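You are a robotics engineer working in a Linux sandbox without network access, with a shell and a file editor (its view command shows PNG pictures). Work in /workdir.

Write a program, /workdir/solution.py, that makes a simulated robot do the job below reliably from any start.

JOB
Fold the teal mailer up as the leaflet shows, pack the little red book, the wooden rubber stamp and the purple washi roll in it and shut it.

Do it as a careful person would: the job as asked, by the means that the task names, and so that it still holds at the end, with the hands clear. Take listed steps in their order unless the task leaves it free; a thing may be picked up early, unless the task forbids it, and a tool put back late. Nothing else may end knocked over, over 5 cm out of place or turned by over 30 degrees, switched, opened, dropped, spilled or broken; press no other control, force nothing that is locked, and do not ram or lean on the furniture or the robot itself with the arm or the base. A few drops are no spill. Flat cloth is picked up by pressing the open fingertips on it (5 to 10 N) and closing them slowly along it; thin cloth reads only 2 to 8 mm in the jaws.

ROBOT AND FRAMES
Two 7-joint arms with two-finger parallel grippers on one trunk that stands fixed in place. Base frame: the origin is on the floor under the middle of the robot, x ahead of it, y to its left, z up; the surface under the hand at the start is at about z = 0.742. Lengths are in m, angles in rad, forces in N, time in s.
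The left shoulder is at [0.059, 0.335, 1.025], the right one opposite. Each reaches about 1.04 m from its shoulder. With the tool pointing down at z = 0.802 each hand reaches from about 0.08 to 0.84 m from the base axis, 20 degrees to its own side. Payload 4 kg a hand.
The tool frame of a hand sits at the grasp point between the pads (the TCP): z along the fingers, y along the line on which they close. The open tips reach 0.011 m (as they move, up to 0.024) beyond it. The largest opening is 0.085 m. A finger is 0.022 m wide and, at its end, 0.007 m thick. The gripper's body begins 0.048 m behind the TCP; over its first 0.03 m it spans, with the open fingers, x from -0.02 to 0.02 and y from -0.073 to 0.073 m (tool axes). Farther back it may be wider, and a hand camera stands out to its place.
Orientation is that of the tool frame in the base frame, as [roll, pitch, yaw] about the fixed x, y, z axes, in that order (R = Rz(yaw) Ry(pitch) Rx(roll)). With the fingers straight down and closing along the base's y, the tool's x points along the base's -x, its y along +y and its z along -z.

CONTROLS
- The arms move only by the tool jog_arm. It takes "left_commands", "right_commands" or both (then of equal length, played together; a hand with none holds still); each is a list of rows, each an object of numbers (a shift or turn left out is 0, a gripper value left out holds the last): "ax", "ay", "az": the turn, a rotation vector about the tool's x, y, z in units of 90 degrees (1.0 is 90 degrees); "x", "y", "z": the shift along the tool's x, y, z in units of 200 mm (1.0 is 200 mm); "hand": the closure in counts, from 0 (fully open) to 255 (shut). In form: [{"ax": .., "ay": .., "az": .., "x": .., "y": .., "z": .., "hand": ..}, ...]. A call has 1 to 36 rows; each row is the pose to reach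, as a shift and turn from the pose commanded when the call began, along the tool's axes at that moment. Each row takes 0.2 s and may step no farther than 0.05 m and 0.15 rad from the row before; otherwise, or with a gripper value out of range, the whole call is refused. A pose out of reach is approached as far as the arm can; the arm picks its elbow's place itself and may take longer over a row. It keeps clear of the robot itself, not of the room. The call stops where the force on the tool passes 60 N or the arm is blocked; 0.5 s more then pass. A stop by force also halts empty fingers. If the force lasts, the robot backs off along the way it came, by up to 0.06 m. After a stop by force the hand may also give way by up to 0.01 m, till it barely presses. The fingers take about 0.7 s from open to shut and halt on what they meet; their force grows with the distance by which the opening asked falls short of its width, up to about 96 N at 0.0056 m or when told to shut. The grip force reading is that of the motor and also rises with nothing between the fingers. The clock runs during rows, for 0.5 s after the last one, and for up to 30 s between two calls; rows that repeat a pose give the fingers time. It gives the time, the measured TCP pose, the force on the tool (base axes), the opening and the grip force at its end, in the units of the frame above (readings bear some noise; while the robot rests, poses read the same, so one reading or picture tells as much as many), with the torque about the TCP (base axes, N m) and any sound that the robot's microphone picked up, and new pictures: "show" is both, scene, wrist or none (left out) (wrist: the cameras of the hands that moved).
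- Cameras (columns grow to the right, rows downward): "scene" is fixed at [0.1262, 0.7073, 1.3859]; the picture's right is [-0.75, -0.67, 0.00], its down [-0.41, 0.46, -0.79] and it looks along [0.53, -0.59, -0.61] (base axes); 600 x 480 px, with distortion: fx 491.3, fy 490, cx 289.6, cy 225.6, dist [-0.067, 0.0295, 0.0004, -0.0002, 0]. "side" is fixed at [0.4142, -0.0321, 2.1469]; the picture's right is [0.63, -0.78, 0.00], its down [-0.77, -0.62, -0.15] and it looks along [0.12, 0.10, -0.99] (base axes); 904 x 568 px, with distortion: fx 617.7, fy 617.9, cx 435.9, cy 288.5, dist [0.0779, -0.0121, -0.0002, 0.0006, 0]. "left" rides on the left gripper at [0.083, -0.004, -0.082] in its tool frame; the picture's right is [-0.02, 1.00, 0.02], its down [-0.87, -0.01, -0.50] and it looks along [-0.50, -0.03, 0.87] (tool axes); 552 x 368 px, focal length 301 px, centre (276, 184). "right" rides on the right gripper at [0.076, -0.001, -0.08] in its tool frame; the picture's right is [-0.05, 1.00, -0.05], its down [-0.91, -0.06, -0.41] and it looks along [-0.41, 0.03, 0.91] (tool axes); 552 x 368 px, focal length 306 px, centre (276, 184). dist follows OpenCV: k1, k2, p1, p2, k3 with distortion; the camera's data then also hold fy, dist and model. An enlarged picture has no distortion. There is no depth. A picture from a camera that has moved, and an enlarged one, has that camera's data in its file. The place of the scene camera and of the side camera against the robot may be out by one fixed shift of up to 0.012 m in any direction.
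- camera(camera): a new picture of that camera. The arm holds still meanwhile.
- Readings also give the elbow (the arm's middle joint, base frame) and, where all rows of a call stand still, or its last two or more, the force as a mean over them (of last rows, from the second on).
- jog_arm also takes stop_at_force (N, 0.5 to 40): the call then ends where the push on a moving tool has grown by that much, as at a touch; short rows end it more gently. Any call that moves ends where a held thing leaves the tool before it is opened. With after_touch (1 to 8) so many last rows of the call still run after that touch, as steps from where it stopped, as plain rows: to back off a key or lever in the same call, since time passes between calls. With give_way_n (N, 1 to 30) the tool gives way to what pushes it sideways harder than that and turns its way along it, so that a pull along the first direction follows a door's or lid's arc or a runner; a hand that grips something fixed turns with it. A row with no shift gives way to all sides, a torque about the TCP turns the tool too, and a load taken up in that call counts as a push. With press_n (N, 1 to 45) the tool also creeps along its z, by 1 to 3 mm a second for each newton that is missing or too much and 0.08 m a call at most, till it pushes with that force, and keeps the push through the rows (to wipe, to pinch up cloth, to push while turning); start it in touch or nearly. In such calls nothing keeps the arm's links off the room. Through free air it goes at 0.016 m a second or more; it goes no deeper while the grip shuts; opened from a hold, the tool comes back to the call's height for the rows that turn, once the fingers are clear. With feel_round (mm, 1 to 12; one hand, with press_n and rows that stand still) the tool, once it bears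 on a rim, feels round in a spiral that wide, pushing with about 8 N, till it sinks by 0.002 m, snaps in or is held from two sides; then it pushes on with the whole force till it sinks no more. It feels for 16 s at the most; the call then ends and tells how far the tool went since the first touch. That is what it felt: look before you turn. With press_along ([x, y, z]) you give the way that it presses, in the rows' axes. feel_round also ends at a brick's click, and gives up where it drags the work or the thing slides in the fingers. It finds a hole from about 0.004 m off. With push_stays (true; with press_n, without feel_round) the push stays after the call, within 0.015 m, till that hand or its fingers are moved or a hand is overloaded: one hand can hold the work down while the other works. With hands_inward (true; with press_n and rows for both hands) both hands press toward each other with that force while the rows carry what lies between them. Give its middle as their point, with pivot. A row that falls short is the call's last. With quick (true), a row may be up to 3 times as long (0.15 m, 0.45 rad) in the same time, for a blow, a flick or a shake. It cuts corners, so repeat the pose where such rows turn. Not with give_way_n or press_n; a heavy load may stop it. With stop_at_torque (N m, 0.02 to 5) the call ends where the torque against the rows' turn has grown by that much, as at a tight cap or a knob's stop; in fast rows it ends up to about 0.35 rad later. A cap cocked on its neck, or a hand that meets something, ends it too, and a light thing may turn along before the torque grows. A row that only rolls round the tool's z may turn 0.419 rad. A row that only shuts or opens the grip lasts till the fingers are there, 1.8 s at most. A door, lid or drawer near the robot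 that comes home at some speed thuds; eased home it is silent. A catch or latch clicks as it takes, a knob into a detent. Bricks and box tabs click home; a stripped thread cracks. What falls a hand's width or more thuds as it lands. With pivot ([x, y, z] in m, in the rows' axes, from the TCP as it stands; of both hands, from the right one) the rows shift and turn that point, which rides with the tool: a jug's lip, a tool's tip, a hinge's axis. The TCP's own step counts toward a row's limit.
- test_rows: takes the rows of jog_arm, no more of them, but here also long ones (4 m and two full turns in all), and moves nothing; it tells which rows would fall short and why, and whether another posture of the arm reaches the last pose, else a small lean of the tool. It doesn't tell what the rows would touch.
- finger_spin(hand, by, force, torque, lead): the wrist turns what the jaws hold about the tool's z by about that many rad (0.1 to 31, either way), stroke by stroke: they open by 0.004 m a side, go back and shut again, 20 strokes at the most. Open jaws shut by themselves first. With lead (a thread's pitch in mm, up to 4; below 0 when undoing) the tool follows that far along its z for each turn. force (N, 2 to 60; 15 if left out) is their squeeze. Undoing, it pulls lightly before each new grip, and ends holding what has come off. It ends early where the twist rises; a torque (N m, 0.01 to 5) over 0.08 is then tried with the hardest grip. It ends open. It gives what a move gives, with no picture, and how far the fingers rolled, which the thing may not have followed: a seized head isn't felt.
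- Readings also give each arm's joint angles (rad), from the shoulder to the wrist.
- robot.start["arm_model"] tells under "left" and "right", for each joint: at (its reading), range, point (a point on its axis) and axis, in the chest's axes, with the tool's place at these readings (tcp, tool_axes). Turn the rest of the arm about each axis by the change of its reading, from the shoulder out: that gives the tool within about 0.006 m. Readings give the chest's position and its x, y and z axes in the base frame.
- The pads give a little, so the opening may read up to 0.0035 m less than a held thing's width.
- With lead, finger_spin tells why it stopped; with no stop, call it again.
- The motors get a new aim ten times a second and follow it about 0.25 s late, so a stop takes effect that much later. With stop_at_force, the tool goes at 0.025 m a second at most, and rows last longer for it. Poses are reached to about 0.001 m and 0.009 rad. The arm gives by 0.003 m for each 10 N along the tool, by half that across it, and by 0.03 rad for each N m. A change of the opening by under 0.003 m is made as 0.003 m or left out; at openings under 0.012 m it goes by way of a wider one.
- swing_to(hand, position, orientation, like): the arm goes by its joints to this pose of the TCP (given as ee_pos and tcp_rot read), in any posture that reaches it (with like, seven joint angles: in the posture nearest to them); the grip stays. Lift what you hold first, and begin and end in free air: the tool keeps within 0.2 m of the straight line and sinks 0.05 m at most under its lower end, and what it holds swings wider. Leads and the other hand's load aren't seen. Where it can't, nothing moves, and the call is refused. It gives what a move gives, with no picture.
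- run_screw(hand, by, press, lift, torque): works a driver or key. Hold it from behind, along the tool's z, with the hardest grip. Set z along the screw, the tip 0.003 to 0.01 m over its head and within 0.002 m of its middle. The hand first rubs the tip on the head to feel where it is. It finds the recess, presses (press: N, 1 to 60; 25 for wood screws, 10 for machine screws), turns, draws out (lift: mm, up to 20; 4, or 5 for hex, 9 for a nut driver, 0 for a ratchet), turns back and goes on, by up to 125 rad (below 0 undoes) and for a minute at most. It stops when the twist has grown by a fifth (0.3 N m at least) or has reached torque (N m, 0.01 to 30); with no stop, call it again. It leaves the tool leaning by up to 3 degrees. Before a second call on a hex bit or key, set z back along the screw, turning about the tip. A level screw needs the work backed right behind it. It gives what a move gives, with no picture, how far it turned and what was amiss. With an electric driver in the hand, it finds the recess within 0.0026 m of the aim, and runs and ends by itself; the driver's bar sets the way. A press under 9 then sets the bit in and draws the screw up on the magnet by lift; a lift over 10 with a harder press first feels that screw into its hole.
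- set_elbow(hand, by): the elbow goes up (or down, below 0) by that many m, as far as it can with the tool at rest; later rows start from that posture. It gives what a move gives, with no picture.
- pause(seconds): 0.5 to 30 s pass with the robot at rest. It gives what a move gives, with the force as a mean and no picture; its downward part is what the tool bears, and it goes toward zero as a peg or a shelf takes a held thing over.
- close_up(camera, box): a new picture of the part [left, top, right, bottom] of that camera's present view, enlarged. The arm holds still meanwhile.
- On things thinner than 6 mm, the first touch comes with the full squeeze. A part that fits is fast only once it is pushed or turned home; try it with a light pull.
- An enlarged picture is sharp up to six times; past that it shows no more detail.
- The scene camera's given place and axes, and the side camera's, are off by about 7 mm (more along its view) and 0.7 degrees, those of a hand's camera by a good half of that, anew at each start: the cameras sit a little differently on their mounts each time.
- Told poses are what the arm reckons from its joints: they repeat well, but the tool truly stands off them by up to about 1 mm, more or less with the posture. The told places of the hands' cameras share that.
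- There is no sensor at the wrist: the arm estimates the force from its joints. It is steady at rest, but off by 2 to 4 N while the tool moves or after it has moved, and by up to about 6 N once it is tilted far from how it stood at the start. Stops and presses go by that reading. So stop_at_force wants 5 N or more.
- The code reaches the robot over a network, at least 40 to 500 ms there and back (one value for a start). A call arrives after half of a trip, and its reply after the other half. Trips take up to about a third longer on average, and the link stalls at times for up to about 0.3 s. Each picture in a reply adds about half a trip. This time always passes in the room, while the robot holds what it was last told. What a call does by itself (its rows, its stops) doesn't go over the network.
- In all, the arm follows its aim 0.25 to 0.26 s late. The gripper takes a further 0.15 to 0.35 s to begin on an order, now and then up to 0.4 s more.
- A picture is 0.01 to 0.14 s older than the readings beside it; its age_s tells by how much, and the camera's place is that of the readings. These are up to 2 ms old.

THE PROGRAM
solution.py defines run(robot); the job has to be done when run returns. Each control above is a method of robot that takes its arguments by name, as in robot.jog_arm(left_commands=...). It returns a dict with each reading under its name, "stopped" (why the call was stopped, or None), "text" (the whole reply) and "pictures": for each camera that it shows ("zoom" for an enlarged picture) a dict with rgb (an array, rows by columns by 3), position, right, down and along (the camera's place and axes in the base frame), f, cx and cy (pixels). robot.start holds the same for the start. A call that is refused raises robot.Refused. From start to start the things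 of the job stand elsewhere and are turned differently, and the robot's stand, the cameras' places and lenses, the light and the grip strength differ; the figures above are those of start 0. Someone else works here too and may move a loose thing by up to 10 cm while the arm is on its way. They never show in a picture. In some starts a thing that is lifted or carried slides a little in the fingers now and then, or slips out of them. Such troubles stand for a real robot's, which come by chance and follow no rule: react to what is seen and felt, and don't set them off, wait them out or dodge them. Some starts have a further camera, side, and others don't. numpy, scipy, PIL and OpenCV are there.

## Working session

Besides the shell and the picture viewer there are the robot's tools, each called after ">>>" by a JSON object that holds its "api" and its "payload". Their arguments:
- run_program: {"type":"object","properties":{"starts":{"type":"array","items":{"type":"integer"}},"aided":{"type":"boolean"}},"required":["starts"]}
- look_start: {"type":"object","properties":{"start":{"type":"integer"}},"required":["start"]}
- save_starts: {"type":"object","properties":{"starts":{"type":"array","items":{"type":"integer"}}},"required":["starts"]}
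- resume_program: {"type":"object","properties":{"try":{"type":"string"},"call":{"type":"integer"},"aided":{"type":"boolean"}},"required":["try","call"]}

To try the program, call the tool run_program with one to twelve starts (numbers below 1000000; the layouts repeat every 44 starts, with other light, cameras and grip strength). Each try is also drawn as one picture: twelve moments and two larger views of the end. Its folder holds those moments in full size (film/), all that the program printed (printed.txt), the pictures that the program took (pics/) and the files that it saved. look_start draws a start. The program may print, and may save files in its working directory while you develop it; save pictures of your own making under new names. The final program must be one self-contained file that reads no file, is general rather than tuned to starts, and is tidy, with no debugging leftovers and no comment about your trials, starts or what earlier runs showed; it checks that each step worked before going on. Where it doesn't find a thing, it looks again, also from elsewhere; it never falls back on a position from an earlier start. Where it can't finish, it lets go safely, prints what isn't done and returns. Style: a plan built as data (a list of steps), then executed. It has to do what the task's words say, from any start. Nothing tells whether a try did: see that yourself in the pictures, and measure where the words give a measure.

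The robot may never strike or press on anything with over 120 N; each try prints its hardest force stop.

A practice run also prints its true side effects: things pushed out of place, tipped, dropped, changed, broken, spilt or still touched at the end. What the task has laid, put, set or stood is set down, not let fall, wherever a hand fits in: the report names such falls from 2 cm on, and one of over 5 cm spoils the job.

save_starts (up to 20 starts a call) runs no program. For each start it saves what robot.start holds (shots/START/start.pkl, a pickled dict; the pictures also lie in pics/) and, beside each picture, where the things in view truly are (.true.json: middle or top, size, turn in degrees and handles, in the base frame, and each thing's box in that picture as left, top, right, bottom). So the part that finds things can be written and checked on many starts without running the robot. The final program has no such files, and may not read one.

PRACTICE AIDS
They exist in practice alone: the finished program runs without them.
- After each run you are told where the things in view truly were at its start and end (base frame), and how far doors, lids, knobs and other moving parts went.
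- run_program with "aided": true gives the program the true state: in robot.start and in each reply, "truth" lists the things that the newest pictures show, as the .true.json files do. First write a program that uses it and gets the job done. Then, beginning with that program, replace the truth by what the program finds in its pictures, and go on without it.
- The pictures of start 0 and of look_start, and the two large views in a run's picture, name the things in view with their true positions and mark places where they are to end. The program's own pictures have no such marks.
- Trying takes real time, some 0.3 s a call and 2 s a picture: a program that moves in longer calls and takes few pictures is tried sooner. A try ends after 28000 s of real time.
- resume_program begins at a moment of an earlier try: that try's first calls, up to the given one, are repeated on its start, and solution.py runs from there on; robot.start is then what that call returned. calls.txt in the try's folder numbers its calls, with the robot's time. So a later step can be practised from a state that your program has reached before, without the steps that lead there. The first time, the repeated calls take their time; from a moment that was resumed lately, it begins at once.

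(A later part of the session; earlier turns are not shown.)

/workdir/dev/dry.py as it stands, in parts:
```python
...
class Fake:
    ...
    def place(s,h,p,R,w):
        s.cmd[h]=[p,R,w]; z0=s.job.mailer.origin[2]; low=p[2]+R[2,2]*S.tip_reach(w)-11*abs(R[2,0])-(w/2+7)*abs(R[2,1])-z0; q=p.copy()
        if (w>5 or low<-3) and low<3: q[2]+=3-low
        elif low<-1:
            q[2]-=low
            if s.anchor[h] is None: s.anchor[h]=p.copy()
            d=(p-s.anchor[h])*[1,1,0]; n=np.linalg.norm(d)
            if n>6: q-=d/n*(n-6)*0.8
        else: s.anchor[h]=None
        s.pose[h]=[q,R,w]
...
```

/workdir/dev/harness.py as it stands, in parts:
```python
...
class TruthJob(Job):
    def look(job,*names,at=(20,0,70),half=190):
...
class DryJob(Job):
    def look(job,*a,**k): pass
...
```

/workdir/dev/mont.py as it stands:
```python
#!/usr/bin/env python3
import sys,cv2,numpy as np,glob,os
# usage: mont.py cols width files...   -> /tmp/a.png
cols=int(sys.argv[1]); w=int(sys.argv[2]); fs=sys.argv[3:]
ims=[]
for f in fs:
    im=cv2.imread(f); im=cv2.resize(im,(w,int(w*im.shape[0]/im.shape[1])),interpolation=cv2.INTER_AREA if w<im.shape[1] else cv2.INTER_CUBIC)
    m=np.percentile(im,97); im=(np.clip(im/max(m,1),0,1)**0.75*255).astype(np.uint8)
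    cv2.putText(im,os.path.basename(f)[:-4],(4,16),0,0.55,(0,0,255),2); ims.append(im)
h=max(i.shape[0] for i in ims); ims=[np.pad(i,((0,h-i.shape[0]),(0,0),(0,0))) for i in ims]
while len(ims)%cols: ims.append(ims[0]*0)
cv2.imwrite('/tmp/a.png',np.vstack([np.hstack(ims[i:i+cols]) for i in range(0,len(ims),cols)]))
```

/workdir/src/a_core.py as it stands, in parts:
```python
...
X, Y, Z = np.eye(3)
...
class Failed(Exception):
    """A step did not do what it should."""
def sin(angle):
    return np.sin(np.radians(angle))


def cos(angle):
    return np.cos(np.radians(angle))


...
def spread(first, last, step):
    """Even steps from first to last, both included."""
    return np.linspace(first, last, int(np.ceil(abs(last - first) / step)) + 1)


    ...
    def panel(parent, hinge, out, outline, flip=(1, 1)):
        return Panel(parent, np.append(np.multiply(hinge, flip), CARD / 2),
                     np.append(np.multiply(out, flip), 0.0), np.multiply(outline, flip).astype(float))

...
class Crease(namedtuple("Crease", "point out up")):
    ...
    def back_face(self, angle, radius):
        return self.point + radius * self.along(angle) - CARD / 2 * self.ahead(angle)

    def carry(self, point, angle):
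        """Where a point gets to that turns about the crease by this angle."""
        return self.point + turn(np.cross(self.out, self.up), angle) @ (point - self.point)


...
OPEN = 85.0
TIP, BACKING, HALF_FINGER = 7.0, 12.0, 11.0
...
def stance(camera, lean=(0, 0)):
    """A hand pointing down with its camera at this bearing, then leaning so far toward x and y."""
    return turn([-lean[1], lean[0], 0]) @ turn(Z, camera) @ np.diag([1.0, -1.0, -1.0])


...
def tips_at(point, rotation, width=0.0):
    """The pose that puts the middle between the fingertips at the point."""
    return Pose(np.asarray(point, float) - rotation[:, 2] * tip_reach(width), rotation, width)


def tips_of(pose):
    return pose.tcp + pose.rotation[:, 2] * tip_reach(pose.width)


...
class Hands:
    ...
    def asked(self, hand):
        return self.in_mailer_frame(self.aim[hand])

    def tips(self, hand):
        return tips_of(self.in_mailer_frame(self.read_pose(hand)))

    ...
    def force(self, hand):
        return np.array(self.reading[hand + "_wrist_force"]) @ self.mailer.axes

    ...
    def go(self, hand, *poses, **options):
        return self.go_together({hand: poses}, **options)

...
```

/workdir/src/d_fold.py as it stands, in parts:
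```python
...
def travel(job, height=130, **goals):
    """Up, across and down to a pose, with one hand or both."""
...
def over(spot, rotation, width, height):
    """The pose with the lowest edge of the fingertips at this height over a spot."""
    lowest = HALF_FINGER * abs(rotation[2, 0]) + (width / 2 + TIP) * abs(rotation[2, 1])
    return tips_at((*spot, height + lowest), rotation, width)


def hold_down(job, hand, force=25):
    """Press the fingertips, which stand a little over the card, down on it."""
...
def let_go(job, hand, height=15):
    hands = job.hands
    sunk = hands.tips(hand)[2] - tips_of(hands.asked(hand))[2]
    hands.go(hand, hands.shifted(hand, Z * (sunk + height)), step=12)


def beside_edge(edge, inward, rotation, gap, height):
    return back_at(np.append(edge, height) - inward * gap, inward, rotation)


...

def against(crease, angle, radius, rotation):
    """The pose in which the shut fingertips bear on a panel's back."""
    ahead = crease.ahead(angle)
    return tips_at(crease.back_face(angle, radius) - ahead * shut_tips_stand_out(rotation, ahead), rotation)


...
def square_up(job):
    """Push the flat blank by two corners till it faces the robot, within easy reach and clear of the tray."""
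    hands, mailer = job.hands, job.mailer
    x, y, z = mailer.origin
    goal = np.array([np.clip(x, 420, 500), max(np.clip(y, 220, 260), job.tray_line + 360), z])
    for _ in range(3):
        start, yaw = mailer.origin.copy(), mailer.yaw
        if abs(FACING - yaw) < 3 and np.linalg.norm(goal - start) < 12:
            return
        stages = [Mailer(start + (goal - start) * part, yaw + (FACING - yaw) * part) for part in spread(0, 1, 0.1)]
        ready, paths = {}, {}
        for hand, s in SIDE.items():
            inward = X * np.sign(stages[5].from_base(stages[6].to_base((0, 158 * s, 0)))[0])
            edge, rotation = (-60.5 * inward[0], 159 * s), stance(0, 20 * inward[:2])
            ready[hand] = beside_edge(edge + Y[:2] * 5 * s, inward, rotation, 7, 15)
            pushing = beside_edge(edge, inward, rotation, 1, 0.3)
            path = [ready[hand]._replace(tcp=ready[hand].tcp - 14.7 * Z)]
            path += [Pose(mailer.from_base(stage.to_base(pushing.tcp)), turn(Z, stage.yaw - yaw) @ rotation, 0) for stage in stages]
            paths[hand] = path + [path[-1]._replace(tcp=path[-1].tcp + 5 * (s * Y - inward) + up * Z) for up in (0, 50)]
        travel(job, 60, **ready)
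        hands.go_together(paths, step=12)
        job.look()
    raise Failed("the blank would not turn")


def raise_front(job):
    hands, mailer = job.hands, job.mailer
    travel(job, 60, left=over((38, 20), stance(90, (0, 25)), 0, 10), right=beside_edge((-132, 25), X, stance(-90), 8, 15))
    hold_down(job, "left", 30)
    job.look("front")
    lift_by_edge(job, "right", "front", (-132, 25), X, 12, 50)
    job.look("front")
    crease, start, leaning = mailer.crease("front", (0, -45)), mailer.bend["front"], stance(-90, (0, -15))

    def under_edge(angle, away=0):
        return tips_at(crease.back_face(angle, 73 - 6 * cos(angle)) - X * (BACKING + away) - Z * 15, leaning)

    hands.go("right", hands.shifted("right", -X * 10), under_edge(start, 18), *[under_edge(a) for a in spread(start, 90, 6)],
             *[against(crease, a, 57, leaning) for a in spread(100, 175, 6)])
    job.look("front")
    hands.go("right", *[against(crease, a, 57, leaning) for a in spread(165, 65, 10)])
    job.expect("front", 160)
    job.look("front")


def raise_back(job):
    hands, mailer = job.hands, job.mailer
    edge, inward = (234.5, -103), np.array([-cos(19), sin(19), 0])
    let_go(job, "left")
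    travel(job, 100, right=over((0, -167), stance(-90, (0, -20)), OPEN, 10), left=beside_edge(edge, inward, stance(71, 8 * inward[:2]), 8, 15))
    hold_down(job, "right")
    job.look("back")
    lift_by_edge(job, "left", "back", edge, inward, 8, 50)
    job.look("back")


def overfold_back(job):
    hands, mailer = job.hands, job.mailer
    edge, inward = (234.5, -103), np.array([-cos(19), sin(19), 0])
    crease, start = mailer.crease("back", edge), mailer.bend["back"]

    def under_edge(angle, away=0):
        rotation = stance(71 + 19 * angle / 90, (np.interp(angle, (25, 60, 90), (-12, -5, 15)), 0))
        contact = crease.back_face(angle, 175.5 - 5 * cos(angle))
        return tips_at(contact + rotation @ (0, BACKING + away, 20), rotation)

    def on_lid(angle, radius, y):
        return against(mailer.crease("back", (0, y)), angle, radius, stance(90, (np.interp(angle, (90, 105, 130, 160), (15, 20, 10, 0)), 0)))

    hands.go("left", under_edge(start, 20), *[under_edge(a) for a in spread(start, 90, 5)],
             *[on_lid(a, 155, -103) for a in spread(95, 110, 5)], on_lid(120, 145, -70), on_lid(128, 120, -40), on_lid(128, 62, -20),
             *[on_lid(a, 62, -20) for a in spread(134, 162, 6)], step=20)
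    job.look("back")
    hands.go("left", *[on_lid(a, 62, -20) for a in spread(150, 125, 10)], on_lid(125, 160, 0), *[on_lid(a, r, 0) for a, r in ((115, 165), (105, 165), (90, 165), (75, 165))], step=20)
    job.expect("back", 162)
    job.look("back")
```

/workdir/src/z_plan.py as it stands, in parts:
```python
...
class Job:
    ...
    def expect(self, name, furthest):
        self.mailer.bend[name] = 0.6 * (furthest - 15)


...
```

```bash
cd /workdir && dev/l | tail -n +14
```

```text
21   LOOK moved(6.8 0.1 -0.4) z0 tilt 0 front=46
22 38s lift_by_edge lF(1 2 27) R(-147.2 25.3 32.5) e(-0.3 0.2 1.0) F(1 -1 -0) w0.0
25   LOOK moved(0.0 0.0 0.0) z0 tilt 0 front=21
26 46s raise_front lF(4 2 25) R(-4.5 -43.7 23.1) e(-1.7 1.2 11.7) F(-11 -2 16) w0.0
29   LOOK moved(2.8 -0.3 1.3) z0 tilt 0 front=161 lfe=-77 rfe=-77
30 52s raise_front lF(3 2 27) R(-98.4 -44.3 46.0) e(-0.1 0.6 -0.1) F(0 -1 -0) w0.0
33   LOOK moved(0.0 0.0 0.0) z0 tilt 0 front=89 lfe=-40 rfe=-40
== 3 raise the back wall
34 55s let_go L(28.2 20.1 21.7) e(-0.4 0.3 0.1) F(-1 -0 0) w0.0
35 60s travel L(248.6 -107.2 16.0) e(-0.0 0.7 -0.0) F(-1 0 0) w0.0 R(0.2 -166.6 14.2) e(0.2 0.4 0.3) F(-0 0 -1) w85.1
36 61s hold_down R(0.9 -166.3 6.5) e(0.9 0.7 9.5) F(-4 -0 14) w85.5
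37 62s hold_down R(1.3 -166.2 6.3) e(1.3 0.9 16.2) F(-7 -2 24) w85.5
40   LOOK moved(-5.0 0.4 0.1) z0 tilt 0 front=89 lfe=-40? rfe=-40
41 67s lift_by_edge L(243.5 -106.2 -0.2) e(-0.4 0.0 0.3) F(-1 0 4) w0.0 rF(-7 -2 24)
42 68s lift_by_edge L(240.6 -103.9 -0.0) e(2.2 0.5 0.5) F(4 -0 2) w0.0 rF(-7 -2 24)
43 70s lift_by_edge L(239.9 -101.9 -0.0) e(3.7 1.6 0.5) F(7 -1 2) w0.0 rF(-7 -1 23)
44 74s lift_by_edge L(176.7 -103.8 133.0) e(0.2 0.0 -1.1) F(0 -0 0) w0.0 rF(-6 -1 23)
47   LOOK moved(-0.7 1.0 0.6) z0 tilt 0 front=89 lfe=-40? rfe=-40
48 79s lift_by_edge L(252.5 -113.9 69.7) e(-0.4 -0.7 0.4) F(0 -1 1) w0.0 rF(-6 -1 23)
51   LOOK moved(0.0 0.0 0.0) z0 tilt 0 front=89 lfe=-40? rfe=-40
== 4 raise the back wall
52 89s overfold_back L(8.1 -30.3 77.8) e(0.4 -0.2 0.8) F(0 1 1) w0.0 rF(-6 -1 23)
53 92s overfold_back L(0.5 -19.6 24.3) e(-0.7 0.3 0.2) F(1 -1 0) w0.0 rF(-6 -1 23)
56   LOOK moved(0.0 0.1 -0.0) z0 tilt 0 front=89 lfe=-40 rfe=-40
57 98s overfold_back L(114.6 0.2 157.7) e(-0.1 0.0 0.3) F(0 -0 0) w0.0 rF(-7 -1 24)
60   LOOK moved(-0.0 -0.1 0.0) z0 tilt 0 front=89 lfe=-40? rfe=-40
```

```bash
cd /workdir && python3 - <<'E'
s=open('src/d_fold.py').read()
a=s.index('def beside_edge'); b=s.index('def against')
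s=s[:a]+'''def pad_at(point, toward, rotation, width=OPEN):
    """The pose that puts the end of the pad which faces this way at the point."""
    across = rotation[:, 1] * np.sign(rotation[:, 1] @ toward)
    return tips_at(point + across * width / 2, rotation, width)


def beside_edge(edge, inward, rotation, gap, height):
    return pad_at(np.append(edge, height) - inward * gap, inward, rotation)


def lift_by_edge(job, hand, name, edge, inward, push, angle):
    """Press a pad against the edge of a flat panel, and raise the panel by that."""
    hands = job.hands
    rotation = hands.asked(hand).rotation
    hands.go(hand, beside_edge(edge, inward, rotation, 6, -0.8), beside_edge(edge, inward, rotation, 3, -0.8), step=5)
    free, depth = hands.force(hand), -3.0
    for _ in range(8):
        missing = push - (free - hands.force(hand)) @ inward
        if missing < 1:
            break
        depth += np.clip(0.9 * missing, 2, 7)
        hands.go(hand, beside_edge(edge, inward, rotation, -depth, -0.8), step=3)
    given = depth + (hands.tips(hand) - tips_of(hands.asked(hand))) @ inward
    crease = job.mailer.crease(name, edge)
    crease = crease._replace(point=crease.point + inward * given)
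    contact = np.append(edge, -0.5) + inward * depth
    job.look(at=contact, half=40)
    for first, last in ((1, 4), (6, 10), (12, angle)):
        hands.go(hand, *[pad_at(crease.carry(contact - inward * (depth - given) * a / 150, a), inward, rotation)
                         for a in spread(first, last, 3)])
        job.look(at=crease.carry(contact, last), half=60)
        if job.mailer.bend[name] < last - 8:
            raise Failed("slipped")
    hands.go(hand, *[pad_at(crease.carry(contact - inward * away, a), inward, rotation)
                     for away, a in ((10, angle - 5), (25, angle - 20), (30, angle - 30))], step=15)
    job.expect(name, angle)


'''+s[b:]
s=s.replace("ready[hand] = beside_edge(edge + Y[:2] * 5 * s, inward, rotation, 7, 15)\n            pushing = beside_edge(edge, inward, rotation, 1, 0.3)","pushing = over((-72 * inward[0], 159 * s), rotation, 0, 0.3)\n            ready[hand] = pushing._replace(tcp=pushing.tcp + (-6 * inward[0], 5 * s, 14.7))").replace("edge, rotation = (-60.5 * inward[0], 159 * s), stance(0, 20 * inward[:2])","rotation = stance(0, 20 * inward[:2])")
s=s.replace("stance(71, 8 * inward[:2])","stance(71, -4 * inward[:2])").replace("edge, inward, 8, 50","edge, inward, 4, 50")
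s=s.replace('''    edge, inward = (234.5, -103), np.array([-cos(19), sin(19), 0])
    let_go(job, "left")
    travel(job, 100, right=over((0, -167), stance(-90, (0, -20)), OPEN, 10), left=beside_edge(edge, inward, stance(71,''','''    edge, inward = (234.5, 103), np.array([-cos(19), -sin(19), 0])
    let_go(job, "left")
    travel(job, 100, right=over((0, -10), stance(-90, (0, -15)), 30, 10), left=beside_edge(edge, inward, stance(109,''')
open('src/d_fold.py','w').write(s)
E
dev/b2 18 3 3; python3 dev/dry.py 501 223 21 3 3
```

```text
resume 018_start16 call 33
Traceback (most recent call last):
  File "/workdir/dev/dry.py", line 122, in <module>
    print(i,st.what); st.action(job,*st.arguments)
                      ~~~~~~~~~^^^^^^^^^^^^^^^^^^^
  File "/workdir/solution.py", line 389, in raise_front
    lift_by_edge(job, "right", "front", (-132, 25), X, 12, 50)
    ~~~~~~~~~~~~^^^^^^^^^^^^^^^^^^^^^^^^^^^^^^^^^^^^^^^^^^^^^^
  File "/workdir/solution.py", line 342, in lift_by_edge
    raise Failed("slipped")
sol.Failed: slipped
```

>>> {"api": "resume_program", "payload": {"try": "018_start16", "call": 33, "aided": true}}

```text
start 16: the program ran to its end; ended at 82 s after 25 calls; force stops 0; side effects: mailer is still touched; mailer left dust is still touched; picture: runs/019_start16/film.png
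truly, at the start (base frame, m): teal mailer middle [0.496, 0.224, 0.745], turned -95.0 degrees; little red book middle [0.649, -0.167, 0.757], turned -172.0 degrees; teal mailer inside top [0.5, 0.224, 0.746], turned -95.0 degrees; wooden rubber stamp middle [0.567, -0.193, 0.758], turned 50.0 degrees; purple washi roll middle [0.487, -0.179, 0.758], turned -75.0 degrees; order board middle [0.565, -0.174, 0.75], turned -80.0 degrees; teal mailer front wall middle [0.402, 0.233, 0.745], turned to 0.0 degrees (shut 90.0, open 0.0); teal mailer back wall middle [0.592, 0.216, 0.745], turned to -0.0 degrees (shut 90.0, open 0.0); teal mailer left outer wall middle [0.509, 0.359, 0.745], turned to -0.0 degrees (shut 90.0, open 0.0); teal mailer left front ear middle [0.414, 0.354, 0.745], turned to -0.0 degrees (shut 90.0, open 0.0); teal mailer right outer wall middle [0.484, 0.09, 0.745], turned to -0.0 degrees (shut 90.0, open 0.0); teal mailer left back ear middle [0.601, 0.337, 0.745], turned to 0.0 degrees (shut 90.0, open 0.0); teal mailer right front ear middle [0.392, 0.112, 0.745], turned to -0.0 degrees (shut 90.0, open 0.0); teal mailer right back ear middle [0.579, 0.095, 0.745], turned to 0.0 degrees (shut 90.0, open 0.0); teal mailer left wall top middle [0.512, 0.399, 0.745], turned to 0.0 degrees (shut 90.0, open 0.0); folded red t-shirt middle [0.673, -0.367, 0.773]
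truly, at the end (base frame, m): teal mailer middle [0.503, 0.224, 0.745], turned -70.0 degrees; little red book middle [0.649, -0.167, 0.757], turned -172.0 degrees; teal mailer inside top [0.507, 0.225, 0.746], turned -70.0 degrees; wooden rubber stamp middle [0.567, -0.193, 0.758], turned 50.0 degrees; purple washi roll middle [0.487, -0.179, 0.758], turned -75.0 degrees; teal mailer left lid wing middle [0.601, 0.382, 0.84], turned to 2.5 degrees (shut 90.0, open 0.0); teal mailer front wall middle [0.448, 0.203, 0.781], turned to 89.2 degrees (shut 90.0, open 0.0); teal mailer back wall middle [0.584, 0.254, 0.769], turned to 41.6 degrees (shut 90.0, open 0.0); teal mailer lid middle [0.642, 0.275, 0.84], turned to 11.9 degrees (shut 90.0, open 0.0); teal mailer tuck flap middle [0.692, 0.294, 0.912], turned to 0.0 degrees (shut 90.0, open 0.0); teal mailer right outer wall middle [0.55, 0.097, 0.745], turned to 0.1 degrees (shut 90.0, open 0.0); teal mailer right front ear middle [0.472, 0.089, 0.78], turned to -39.8 degrees (shut 90.0, open 0.0); teal mailer right back ear middle [0.626, 0.14, 0.768], turned to 0.1 degrees (shut 90.0, open 0.0); teal mailer left back ear middle [0.541, 0.367, 0.768], turned to 0.1 degrees (shut 90.0, open 0.0); teal mailer left outer wall middle [0.456, 0.35, 0.745], turned to 0.0 degrees (shut 90.0, open 0.0); teal mailer left front ear middle [0.391, 0.305, 0.78], turned to -39.8 degrees (shut 90.0, open 0.0)
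truly, parts that move: teal mailer front wall turns from 90 (shut) to 0 (open) degrees: 0 at the start, 0 to 161 on the way, 89.2 at the end; teal mailer back wall turns from 90 (shut) to 0 (open) degrees: -0 at the start, -0 to 41.6 on the way, 41.6 at the end; teal mailer left outer wall turns from 90 (shut) to 0 (open) degrees: -0 at the start, -0 to 0.2 on the way, 0 at the end; teal mailer left front ear turns from 90 (shut) to 0 (open) degrees: -0 at the start, -76.6 to -0 on the way, -39.8 at the end; teal mailer right outer wall turns from 90 (shut) to 0 (open) degrees: -0 at the start, -0 to 0.5 on the way, 0.1 at the end; teal mailer left back ear turns from 90 (shut) to 0 (open) degrees: 0 at the start, 0 to 0.1 on the way, 0.1 at the end; teal mailer right front ear turns from 90 (shut) to 0 (open) degrees: -0 at the start, -76.6 to -0 on the way, -39.8 at the end; teal mailer right back ear turns from 90 (shut) to 0 (open) degrees: 0 at the start, 0 to 0.1 on the way, 0.1 at the end
EXC
```

```bash
cd /workdir && dev/l; dev/mont.py 3 600 runs/019*/pics/*zoom.png
```

```text
019_start16
== 3 raise the back wall
34 55s let_go L(28.2 20.4 21.9) e(-0.5 0.5 0.3) F(-1 -0 -0) w0.0
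35 58s travel L(201.7 92.7 17.8) e(-0.3 0.9 -0.2) F(-0 0 -0) w85.1 R(0.2 -9.8 13.0) e(0.2 0.1 0.1) F(1 -1 -1) w30.4
36 60s hold_down R(1.9 -9.0 5.5) e(1.7 0.9 9.6) F(-3 -3 12) w30.8
37 62s hold_down R(3.1 -8.6 5.4) e(3.0 1.3 17.4) F(-6 -5 22) w30.8
40   LOOK moved(-3.2 1.2 0.2) z0 tilt 0 front=89 lfe=-40 rfe=-40
41 65s lift_by_edge L(197.0 91.1 3.0) e(-0.2 0.8 0.8) F(0 -0 1) w85.1 rF(-5 -5 21)
42 67s lift_by_edge L(193.9 90.4 2.8) e(0.1 1.3 0.6) F(3 -0 1) w85.1 rF(-5 -5 21)
43 68s lift_by_edge L(193.8 90.3 2.7) e(1.8 1.8 0.5) F(4 1 0) w85.1 rF(-6 -5 21)
46   LOOK moved(0.0 0.0 0.0) z0 tilt 0 front=89 lfe=-40 rfe=-40
47 71s lift_by_edge L(193.0 90.2 15.6) e(1.2 1.6 1.0) F(5 2 -1) w85.1 rF(-5 -5 21)
50   LOOK moved(0.0 0.0 0.0) z0 tilt 0 front=89 back=3 lid=2 lfe=-40 lw=2 rfe=-40
51 74s lift_by_edge L(190.7 90.2 32.9) e(0.9 1.6 0.3) F(6 2 -1) w85.1 rF(-6 -5 21)
54   LOOK moved(0.0 0.0 0.0) z0 tilt 0 front=89 back=6 lid=5 lfe=-40 lw=2 rfe=-40
55 80s lift_by_edge L(132.3 90.0 136.9) e(0.2 1.2 0.4) F(2 2 1) w85.1 rF(-5 -4 21)
58   LOOK moved(0.0 0.0 0.0) z0 tilt 0 front=89 back=42 lid=12 lfe=-40 lw=2 rfe=-40
Traceback (most recent call last):
  File "solution.py", line 553, in run
    log(f'== {i} {PLAN[i].what}'); PLAN[i].action(job,*PLAN[i].arguments)
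                                   ~~~~~~~~~~~~~~^^^^^^^^^^^^^^^^^^^^^^^^
  File "solution.py", line 411, in raise_back
    lift_by_edge(job, "left", "back", edge, inward, 4, 50)
    ~~~~~~~~~~~~^^^^^^^^^^^^^^^^^^^^^^^^^^^^^^^^^^^^^^^^^^
  File "solution.py", line 342, in lift_by_edge
    raise Failed("slipped")
<run_path>.Failed: slipped
```

View /tmp/a.png

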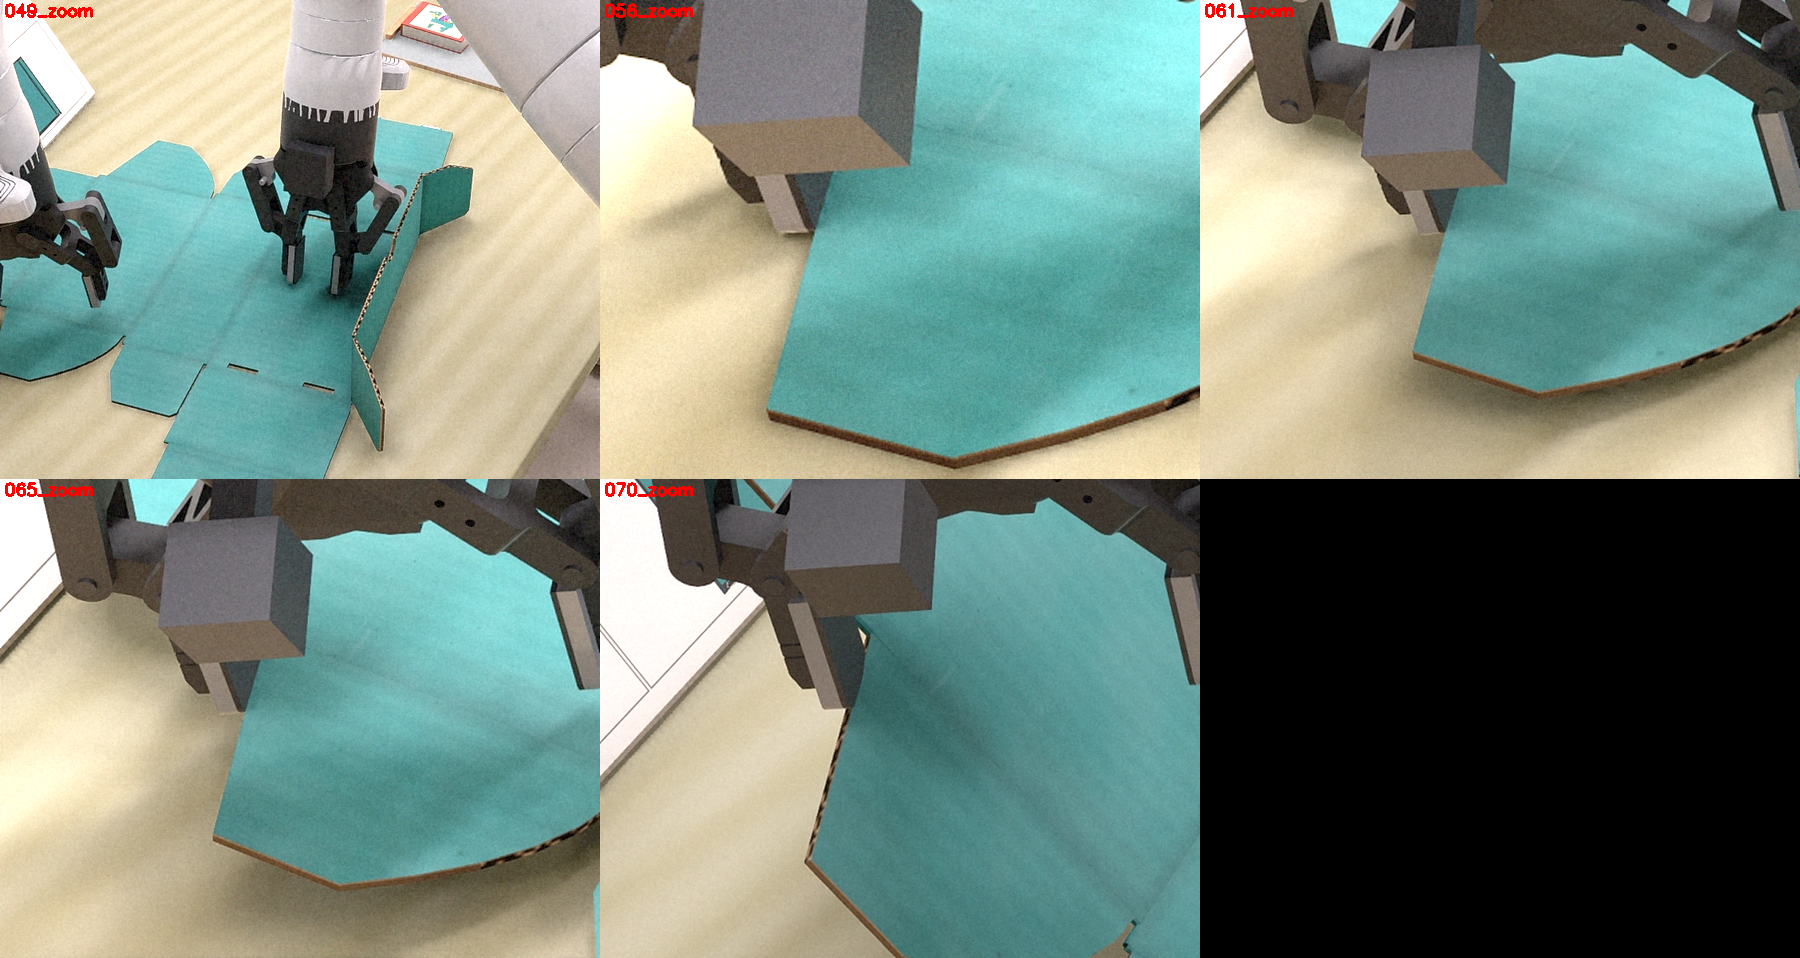

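```bash
cd /workdir
python3 - <<'E'
s=open('src/d_fold.py').read()
a=s.index('def lift_by_edge'); b=s.index('def against')
s=s[:a]+'''def take_edge(job, hand, name, edge, inward, push):
    """Press a pad against the edge of a flat panel. Gives the panel's crease and the point that the pad aims at."""
    hands = job.hands
    rotation = hands.asked(hand).rotation
    hands.go(hand, beside_edge(edge, inward, rotation, 6, -0.8), beside_edge(edge, inward, rotation, 3, -0.8), step=5)
    free, depth = hands.force(hand), -3.0
    for _ in range(8):
        missing = push - (free - hands.force(hand)) @ inward
        if missing < 1:
            break
        depth += np.clip(0.9 * missing, 2, 7)
        hands.go(hand, beside_edge(edge, inward, rotation, -depth, -0.8), step=3)
    given = depth + (hands.tips(hand) - tips_of(hands.asked(hand))) @ inward
    crease = job.mailer.crease(name, edge)
    return crease._replace(point=crease.point + inward * given), np.append(edge, -0.5) + inward * depth


'''+s[b:]
a=s.index('def raise_front'); b=s.index('def overfold_back')
s=s[:a]+'''def raise_front(job):
    hands, edge = job.hands, (-132, -26)
    travel(job, 60, left=over((38, 14), stance(90, (0, 25)), 0, 10), right=beside_edge(edge, X, stance(-90, (-4, 0)), 8, 15))
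    hold_down(job, "left", 30)
    job.look("front")
    crease, contact = take_edge(job, "right", "front", edge, X, 9)

    def pushing(angle):
        rotation = stance(-90, (np.interp(angle, (20, 60), (-4, 0)), np.interp(angle, (80, 110), (0, -18))))
        slid = np.interp(angle, (65, 88), (0, 1))
        return pad_at(crease.carry(contact, angle) * (1 - slid) + crease.back_face(angle, 59) * slid, X, rotation)

    hands.go("right", *map(pushing, spread(2, 60, 3)))
    job.look("front")
    hands.go("right", *map(pushing, spread(64, 175, 5)))
    job.look("front")
    hands.go("right", *map(pushing, spread(165, 90, 10)), *[pushing(90)._replace(tcp=pushing(90).tcp + by) for by in (-20 * X, -20 * X + 40 * Z)])
    job.expect("front", 160)
    job.look("front")


def raise_back(job):
    hands, mailer = job.hands, job.mailer
    edge, inward = (234.5, -103), np.array([-cos(19), sin(19), 0])
    let_go(job, "left")
    travel(job, 100, right=over((0, -167), stance(-90, (0, -20)), OPEN, 10), left=beside_edge(edge, inward, stance(71, -4 * inward[:2]), 8, 15))
    hold_down(job, "right")
    job.look("back")
    crease, contact = take_edge(job, "left", "back", edge, inward, 5)
    rotation = hands.asked("left").rotation
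    hands.go("left", *[pad_at(crease.carry(contact, a), inward, rotation) for a in spread(1, 62, 3)])
    job.look("back")
    hands.go("left", *[pad_at(crease.carry(contact - inward * away, a), inward, rotation) for away, a in ((5, 55), (15, 45), (30, 35))], step=15)
    job.expect("back", 55)
    job.look("back")


'''+s[b:]
s=s.replace('hands.go("left", under_edge(start, 20),','hands.go("left", under_edge(start, 20)._replace(tcp=under_edge(start, 20).tcp + 45 * Z), under_edge(start, 20),')
open('src/d_fold.py','w').write(s)
E
dev/b2 17 2; dev/d4; python3 dev/dry.py 501 223 21
```

```text
resume 017_start16 call 5
-- 410 210 20
  t= 19.2 r n= 3 HANDS (29, 'link-1/link-1')
  t= 20.7 r n= 3 HANDS (27, 'link-1/link-1')
  t= 22.2 r n= 3 HANDS (27, 'block/link-1')
  t= 23.7 r n= 3 HANDS (21, 'block/link-1')
  t= 25.2 r n= 3 HANDS (15, 'block/link-1')
  t= 26.7 r n= 3 HANDS (12, 'block/link-1')
  t= 31.8 r n=21 HANDS (8, 'block/block')
  t= 37.5 r n=24 HANDS (-2, 'block/block')
  t= 40.6 r n=11 HANDS (7, 'block/block')
  t= 42.1 l n= 3 HANDS (22, 'block/block')
  t= 45.2 l+r n=11 HANDS (-5, 'block/block')
-- 410 320 17
  t= 19.2 r n= 3 HANDS (29, 'link-1/link-1')
  t= 20.7 r n= 3 HANDS (27, 'link-1/link-1')
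  t= 22.2 r n= 3 HANDS (27, 'block/link-1')
  t= 23.7 r n= 3 HANDS (21, 'block/link-1')
  t= 25.2 r n= 3 HANDS (15, 'block/link-1')
  t= 26.7 r n= 3 HANDS (12, 'block/link-1')
  t= 31.8 r n=21 HANDS (8, 'block/block')
  t= 37.5 r n=24 HANDS (-2, 'block/block') LIMIT (0.17, 'rj4') short 94
  t= 40.6 r n=11 HANDS (7, 'block/block') LIMIT (0.17, 'rj4') short 24
  t= 42.1 l n= 3 HANDS (22, 'block/block')
  t= 45.2 l+r n=11 HANDS (-5, 'block/block')
-- 505 215 18
  t= 19.2 r n= 3 HANDS (29, 'link-1/link-1')
  t= 20.7 r n= 3 HANDS (27, 'link-1/link-1')
  t= 22.2 r n= 3 HANDS (27, 'block/link-1')
  t= 23.7 r n= 3 HANDS (21, 'block/link-1')
  t= 25.2 r n= 3 HANDS (15, 'block/link-1')
  t= 26.7 r n= 3 HANDS (12, 'block/link-1')
  t= 31.8 r n=21 HANDS (8, 'block/block')
  t= 37.5 r n=24 HANDS (-2, 'block/block') LIMIT (0.17, 'rj4') short 20
  t= 40.6 r n=11 HANDS (7, 'block/block') LIMIT (0.17, 'rj4') short 7
  t= 42.1 l n= 3 HANDS (22, 'block/block')
  t= 45.2 l+r n=11 HANDS (-5, 'block/block')
-- 505 310 20
  t= 19.2 r n= 3 HANDS (29, 'link-1/link-1')
  t= 20.7 r n= 3 HANDS (27, 'link-1/link-1')
  t= 22.2 r n= 3 HANDS (27, 'block/link-1')
  t= 23.7 r n= 3 HANDS (21, 'block/link-1')
  t= 25.2 r n= 3 HANDS (15, 'block/link-1')
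  t= 26.7 r n= 3 HANDS (12, 'block/link-1')
  t= 31.8 r n=21 HANDS (8, 'block/block') LIMIT (0.0, 'rj6') short 266
  t= 37.5 r n=24 HANDS (-2, 'block/block') LIMIT (0.0, 'rj6') short 422
  t= 40.6 r n=11 HANDS (7, 'block/block') LIMIT (0.0, 'rj6') short 414
  t= 42.1 l n= 3 HANDS (22, 'block/block')
  t= 45.2 l+r n=11 HANDS (-5, 'block/block') LIMIT (0.0, 'rj6') short 275
2 raise the front wall
  t= 11.5 l n= 4 floor:-1(pad-1@1)
  t= 12.8 l n= 2 floor:1(pad-1@0)
  t= 14.7 r n= 5 front:2(pad1@4)
  t= 16.2 r n= 3 front:1(pad1@0)
  t= 17.7 r n= 3 front:0(pad1@0)
  t= 19.2 r n= 3 HANDS (29, 'link-1/link-1') front:0(pad1@0)
  t= 20.7 r n= 3 HANDS (27, 'link-1/link-1') front:0(pad1@0)
  t= 22.2 r n= 3 HANDS (27, 'block/link-1') front:0(pad1@0)
  t= 23.7 r n= 3 HANDS (21, 'block/link-1') front:0(pad1@0)
  t= 25.2 r n= 3 HANDS (15, 'block/link-1') front:0(pad1@0)
  t= 26.7 r n= 3 HANDS (12, 'block/link-1') front:0(pad1@0)
  t= 31.8 r n=21 HANDS (8, 'block/block') front:0(pad1@0)
  t= 37.5 r n=24 HANDS (-2, 'block/block') LIMIT (0.17, 'rj4') short 91 floor:2(pad1@23) lid:2(pad-1@23)
  t= 40.6 r n=11 HANDS (7, 'block/block') LIMIT (0.17, 'rj4') short 81
3 raise the back wall
  t= 42.1 l n= 3 HANDS (22, 'block/block') floor:1(pad-1@0)
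  t= 45.2 l+r n=11 HANDS (-5, 'block/block')
  t= 46.9 r n= 4 right top:0(pad1@1) right inner:0(pad1@1) right outer:2(pad-1@1)
  t= 48.2 r n= 2 right outer:2(pad-1@0) right top:0(pad1@0) right inner:0(pad1@0)
  t= 50.1 l n= 5 right wing:2(pad1@4)
  t= 51.4 l n= 2 right wing:1(pad1@0) lid:4(pad1@1)
  t= 52.7 l n= 2 lid:3(pad1@0) right wing:0(pad1@0)
  t= 54.0 l n= 2 lid:2(pad1@0) right wing:0(pad1@0)
  t= 55.3 l n= 2 lid:1(pad1@0) right wing:0(pad1@0)
  t= 56.6 l n= 2 lid:0(pad1@0) right wing:0(pad1@0)
  t= 57.9 l n= 2 lid:0(pad1@0) right wing:0(pad1@0)
  t= 59.2 l n= 2 lid:0(pad1@0) right wing:0(pad1@0)
  t= 60.5 l n= 2 lid:0(pad1@0) right wing:0(pad1@0)
  t= 65.8 l n=22 lid:0(pad1@0) right wing:0(pad1@0)
4 raise the back wall
  t= 76.4 l n=36 right wing:-3(backing-1@8)
time 83.59999999999998
```

```bash
cd /workdir && python3 - <<'E'
s=open('src/d_fold.py').read()
a=s.index('def raise_front'); b=s.index('def overfold_back')
s=s[:a]+'''def lift_by_edge(job, hand, name, edge, inward, push, angle):
    """Raise a flat panel by its edge and let it sink back as far as it will."""
    hands = job.hands
    rotation = hands.asked(hand).rotation
    crease, contact = take_edge(job, hand, name, edge, inward, push)
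    way = [(0, a) for a in spread(1, angle, 3)] + [(5, angle - 7), (15, angle - 17), (30, angle - 27)]
    hands.go(hand, *[pad_at(crease.carry(contact - inward * away, a), inward, rotation) for away, a in way], step=15)
    job.expect(name, angle - 5)
    job.look(name)


def raise_front(job):
    hands, mailer, edge = job.hands, job.mailer, (-132, -26)
    travel(job, 60, left=over((38, 10), stance(90, (0, 32)), 0, 10), right=beside_edge(edge, X, stance(-90, (-4, 0)), 8, 15))
    hold_down(job, "left", 30)
    job.look("front")
    lift_by_edge(job, "right", "front", edge, X, 9, 65)
    crease, start, leaning = mailer.crease("front", (0, -50)), mailer.bend["front"], stance(-90, (0, -15))

    def under_edge(angle, away=0, up=0):
        return tips_at(crease.back_face(angle, 73 - 6 * cos(angle)) - X * (BACKING + away) + Z * (up - 15), leaning)

    hands.go("right", under_edge(start, 18, 25), under_edge(start, 18), *[under_edge(a) for a in spread(start, 90, 6)],
             *[against(crease, a, 57, leaning) for a in spread(100, 175, 6)])
    job.look("front")
    hands.go("right", *[against(crease, a, 57, leaning) for a in spread(165, 65, 10)])
    job.expect("front", 160)
    job.look("front")


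def raise_back(job):
    edge, inward = (234.5, -103), np.array([-cos(19), sin(19), 0])
    let_go(job, "left")
    travel(job, 100, right=over((0, -167), stance(-90, (0, -20)), OPEN, 10), left=beside_edge(edge, inward, stance(71, -4 * inward[:2]), 8, 15))
    hold_down(job, "right")
    job.look("back")
    lift_by_edge(job, "left", "back", edge, inward, 5, 65)


'''+s[b:]
open('src/d_fold.py','w').write(s)
s=open('dev/dry.py').read()
s=s.replace("if (w>5 or low<-3) and low<3:","if low<-3:").replace("elif low<-1:","elif low<-1.15:")
open('dev/dry.py','w').write(s)
E
sed -i 's/"505 310 20"/"470 310 20"/g' dev/d4; dev/b2 17 2; dev/d4 | grep -v "HANDS (2"
```

```text
resume 017_start16 call 5
-- 410 210 20
-- 410 320 17
-- 505 215 18
-- 470 310 20
```

>>> {"api": "resume_program", "payload": {"try": "017_start16", "call": 5, "aided": true}}

```text
start 16: the program ran to its end; ended at 94 s after 43 calls; force stops 0; side effects: mailer right roll is still touched; picture: runs/020_start16/film.png
truly, at the start (base frame, m): teal mailer middle [0.496, 0.224, 0.745], turned -95.0 degrees; little red book middle [0.649, -0.167, 0.757], turned -172.0 degrees; teal mailer inside top [0.5, 0.224, 0.746], turned -95.0 degrees; wooden rubber stamp middle [0.567, -0.193, 0.758], turned 50.0 degrees; purple washi roll middle [0.487, -0.179, 0.758], turned -75.0 degrees; order board middle [0.565, -0.174, 0.75], turned -80.0 degrees; teal mailer front wall middle [0.402, 0.233, 0.745], turned to 0.0 degrees (shut 90.0, open 0.0); teal mailer back wall middle [0.592, 0.216, 0.745], turned to -0.0 degrees (shut 90.0, open 0.0); teal mailer left outer wall middle [0.509, 0.359, 0.745], turned to -0.0 degrees (shut 90.0, open 0.0); teal mailer left front ear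 middle [0.414, 0.354, 0.745], turned to -0.0 degrees (shut 90.0, open 0.0); teal mailer right outer wall middle [0.484, 0.09, 0.745], turned to -0.0 degrees (shut 90.0, open 0.0); teal mailer left back ear middle [0.601, 0.337, 0.745], turned to 0.0 degrees (shut 90.0, open 0.0); teal mailer right front ear middle [0.392, 0.112, 0.745], turned to -0.0 degrees (shut 90.0, open 0.0); teal mailer right back ear middle [0.579, 0.095, 0.745], turned to 0.0 degrees (shut 90.0, open 0.0); teal mailer left wall top middle [0.512, 0.399, 0.745], turned to 0.0 degrees (shut 90.0, open 0.0); folded red t-shirt middle [0.673, -0.367, 0.773]
truly, at the end (base frame, m): teal mailer middle [0.5, 0.221, 0.745], turned -68.0 degrees; little red book middle [0.649, -0.167, 0.757], turned -172.0 degrees; teal mailer inside top [0.504, 0.223, 0.747], turned -68.0 degrees; wooden rubber stamp middle [0.567, -0.193, 0.758], turned 50.0 degrees; purple washi roll middle [0.487, -0.179, 0.758], turned -75.0 degrees; teal mailer right wall top middle [0.565, 0.059, 0.745], turned to -0.2 degrees (shut 90.0, open 0.0); teal mailer right outer wall middle [0.55, 0.096, 0.745], turned to -0.0 degrees (shut 90.0, open 0.0); teal mailer right inner wall middle [0.58, 0.023, 0.745], turned to 0.6 degrees (shut 90.0, open 0.0); teal mailer right front ear middle [0.472, 0.086, 0.78], turned to -40.3 degrees (shut 90.0, open 0.0); teal mailer right back ear middle [0.633, 0.144, 0.746], turned to 0.1 degrees (shut 90.0, open 0.0); teal mailer back wall middle [0.589, 0.257, 0.746], turned to 1.7 degrees (shut 90.0, open 0.0); teal mailer front wall middle [0.445, 0.199, 0.781], turned to 89.5 degrees (shut 90.0, open 0.0); teal mailer lid middle [0.676, 0.292, 0.755], turned to 6.0 degrees (shut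 90.0, open 0.0); teal mailer right lid wing middle [0.718, 0.185, 0.755], turned to 0.4 degrees (shut 90.0, open 0.0); teal mailer left lid wing middle [0.633, 0.398, 0.755], turned to 0.0 degrees (shut 90.0, open 0.0); teal mailer left back ear middle [0.542, 0.369, 0.746], turned to 0.1 degrees (shut 90.0, open 0.0)
truly, parts that move: teal mailer front wall turns from 90 (shut) to 0 (open) degrees: 0 at the start, 0 to 161.1 on the way, 89.5 at the end; teal mailer back wall turns from 90 (shut) to 0 (open) degrees: -0 at the start, -0 to 2.3 on the way, 1.7 at the end; teal mailer left outer wall turns from 90 (shut) to 0 (open) degrees: -0 at the start, -0 to 0.2 on the way, 0.1 at the end; teal mailer left front ear turns from 90 (shut) to 0 (open) degrees: -0 at the start, -77.1 to -0 on the way, -40.3 at the end; teal mailer right outer wall turns from 90 (shut) to 0 (open) degrees: -0 at the start, -0 to 0.5 on the way, -0 at the end; teal mailer left back ear turns from 90 (shut) to 0 (open) degrees: 0 at the start, 0 to 0.2 on the way, 0.1 at the end; teal mailer right front ear turns from 90 (shut) to 0 (open) degrees: -0 at the start, -77.1 to -0 on the way, -40.3 at the end; teal mailer right back ear turns from 90 (shut) to 0 (open) degrees: 0 at the start, 0 to 0.1 on the way, 0.1 at the end
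```

```bash
cd /workdir && dev/l
```

```text
020_start16
== 2 raise the front wall
6 17s travel L(37.9 10.4 15.1) e(-0.0 0.4 -0.7) F(-1 -0 0) w0.0 R(-97.8 -25.6 17.9) e(-0.2 0.4 -0.1) F(-0 0 0) w85.1
7 19s hold_down L(38.5 10.6 7.6) e(0.4 0.7 10.7) F(-4 4 22) w0.0
8 20s hold_down L(38.5 10.6 7.5) e(0.4 0.8 15.3) F(-7 5 31) w0.0
11   LOOK moved(0.1 -0.1 -0.0) z0 tilt 0 
12 24s take_edge lF(-7 5 31) R(-93.6 -24.7 3.5) e(-1.0 1.2 1.3) F(-2 -0 3) w85.1
13 25s take_edge lF(-7 5 30) R(-88.8 -25.1 3.2) e(-3.2 0.8 1.0) F(-6 -1 4) w85.1
14 26s take_edge lF(-4 4 32) R(-87.1 -25.4 2.7) e(-5.3 0.6 0.5) F(-10 -2 4) w85.1
15 34s lift_by_edge lF(-3 4 31) R(-92.1 -25.6 62.8) e(0.1 0.4 -0.2) F(1 -0 -0) w85.1
18   LOOK moved(2.8 -0.5 0.7) z0 tilt 0 front=26
19 42s raise_front lF(0 3 28) R(-3.1 -48.7 23.0) e(-0.3 1.2 11.6) F(-10 -3 16) w0.0
22   LOOK moved(3.9 -0.4 1.0) z0 tilt 0 front=161 lfe=-77 rfe=-77
23 47s raise_front lF(-0 4 30) R(-98.4 -49.4 45.9) e(-0.1 0.6 -0.2) F(1 -0 0) w0.0
26   LOOK moved(0.0 0.0 0.0) z0 tilt 0 front=90 lfe=-40 rfe=-40
== 3 raise the back wall
27 51s let_go L(31.0 10.7 23.1) e(-0.5 0.6 0.5) F(-0 -1 0) w0.0
28 55s travel L(201.8 -91.3 17.9) e(-0.2 0.5 0.1) F(-0 -1 0) w84.7 R(0.2 -166.0 14.8) e(0.2 1.0 1.0) F(0 0 -2) w85.1
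29 56s hold_down R(0.4 -165.9 6.5) e(0.3 1.2 9.5) F(-4 -2 14) w85.5
30 58s hold_down R(1.0 -165.7 6.3) e(1.0 1.4 16.2) F(-7 -3 24) w85.5
33   LOOK moved(-3.4 -0.2 0.3) z0 tilt 0 front=90 lfe=-40? rfe=-40
34 62s take_edge L(197.1 -89.5 2.7) e(-0.3 0.4 0.5) F(0 0 4) w85.1 rF(-7 -3 24)
35 64s take_edge L(194.6 -88.2 2.7) e(1.5 0.3 0.5) F(4 -1 1) w85.1 rF(-7 -3 24)
36 71s lift_by_edge L(179.4 -97.7 128.3) e(-0.4 0.5 0.9) F(0 0 -0) w84.7 rF(-7 -3 24)
39   LOOK moved(-0.2 0.6 0.4) z0 tilt 0 front=90 back=2 lfe=-40? rfe=-40
== 4 raise the back wall
40 81s overfold_back L(-8.8 -59.3 120.6) e(-0.2 0.8 0.5) F(-1 0 0) w0.0 rF(-5 -2 23)
41 85s overfold_back L(1.3 -19.3 24.4) e(0.3 0.6 0.3) F(-0 0 2) w0.0 rF(-5 -2 23)
44   LOOK moved(-0.8 0.5 0.2) z0 tilt 0 front=90 back=2 lid=6 lfe=-40 rfe=-40
45 92s overfold_back L(114.3 0.5 157.5) e(-0.3 0.5 0.1) F(1 -1 -0) w0.0 rF(-6 -2 24)
48   LOOK moved(-0.0 -0.2 0.0) z0 tilt 0 front=90 back=2 lid=6 lfe=-40? rfe=-40
```

```bash
cd /workdir && ls runs/020*/pics runs/020*/film | tr '\n' ' '; cat > dev/last <<'E'
#!/bin/bash
# dev/last N [cols w] : montage of the last N pictures of the newest run
cd /workdir; d=runs/$(ls runs | tail -1); dev/mont.py ${2:-3} ${3:-520} $(ls $d/pics/*${4}.png | tail -n $1)
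E
chmod +x dev/last; dev/last 12
```

```text
runs/020_start16/film: 00_0s.png 01_6s.png 02_17s.png 03_24s.png 04_34s.png 05_42s.png 06_55s.png 07_62s.png 08_71s.png 09_81s.png 10_92s.png 11_94s.png  runs/020_start16/pics: 007_right.json 007_right.png 012_zoom.json 012_zoom.png 013_left.json 013_left.png 014_right.json 014_right.png 021_zoom.json 021_zoom.png 022_left.json 022_left.png 023_right.json 023_right.png 026_zoom.json 026_zoom.png 027_left.json 027_left.png 028_right.json 028_right.png 031_zoom.json 031_zoom.png 032_left.json 032_left.png 033_right.json 033_right.png 039_zoom.json 039_zoom.png 040_left.json 040_left.png 041_right.json 041_right.png 047_zoom.json 047_zoom.png 048_left.json 048_left.png 049_right.json 049_right.png 053_zoom.json 053_zoom.png 054_left.json 054_left.png 055_right.json 055_right.png 059_zoom.json 059_zoom.png 060_left.json 060_left.png 061_right.json 061_right.png 
```

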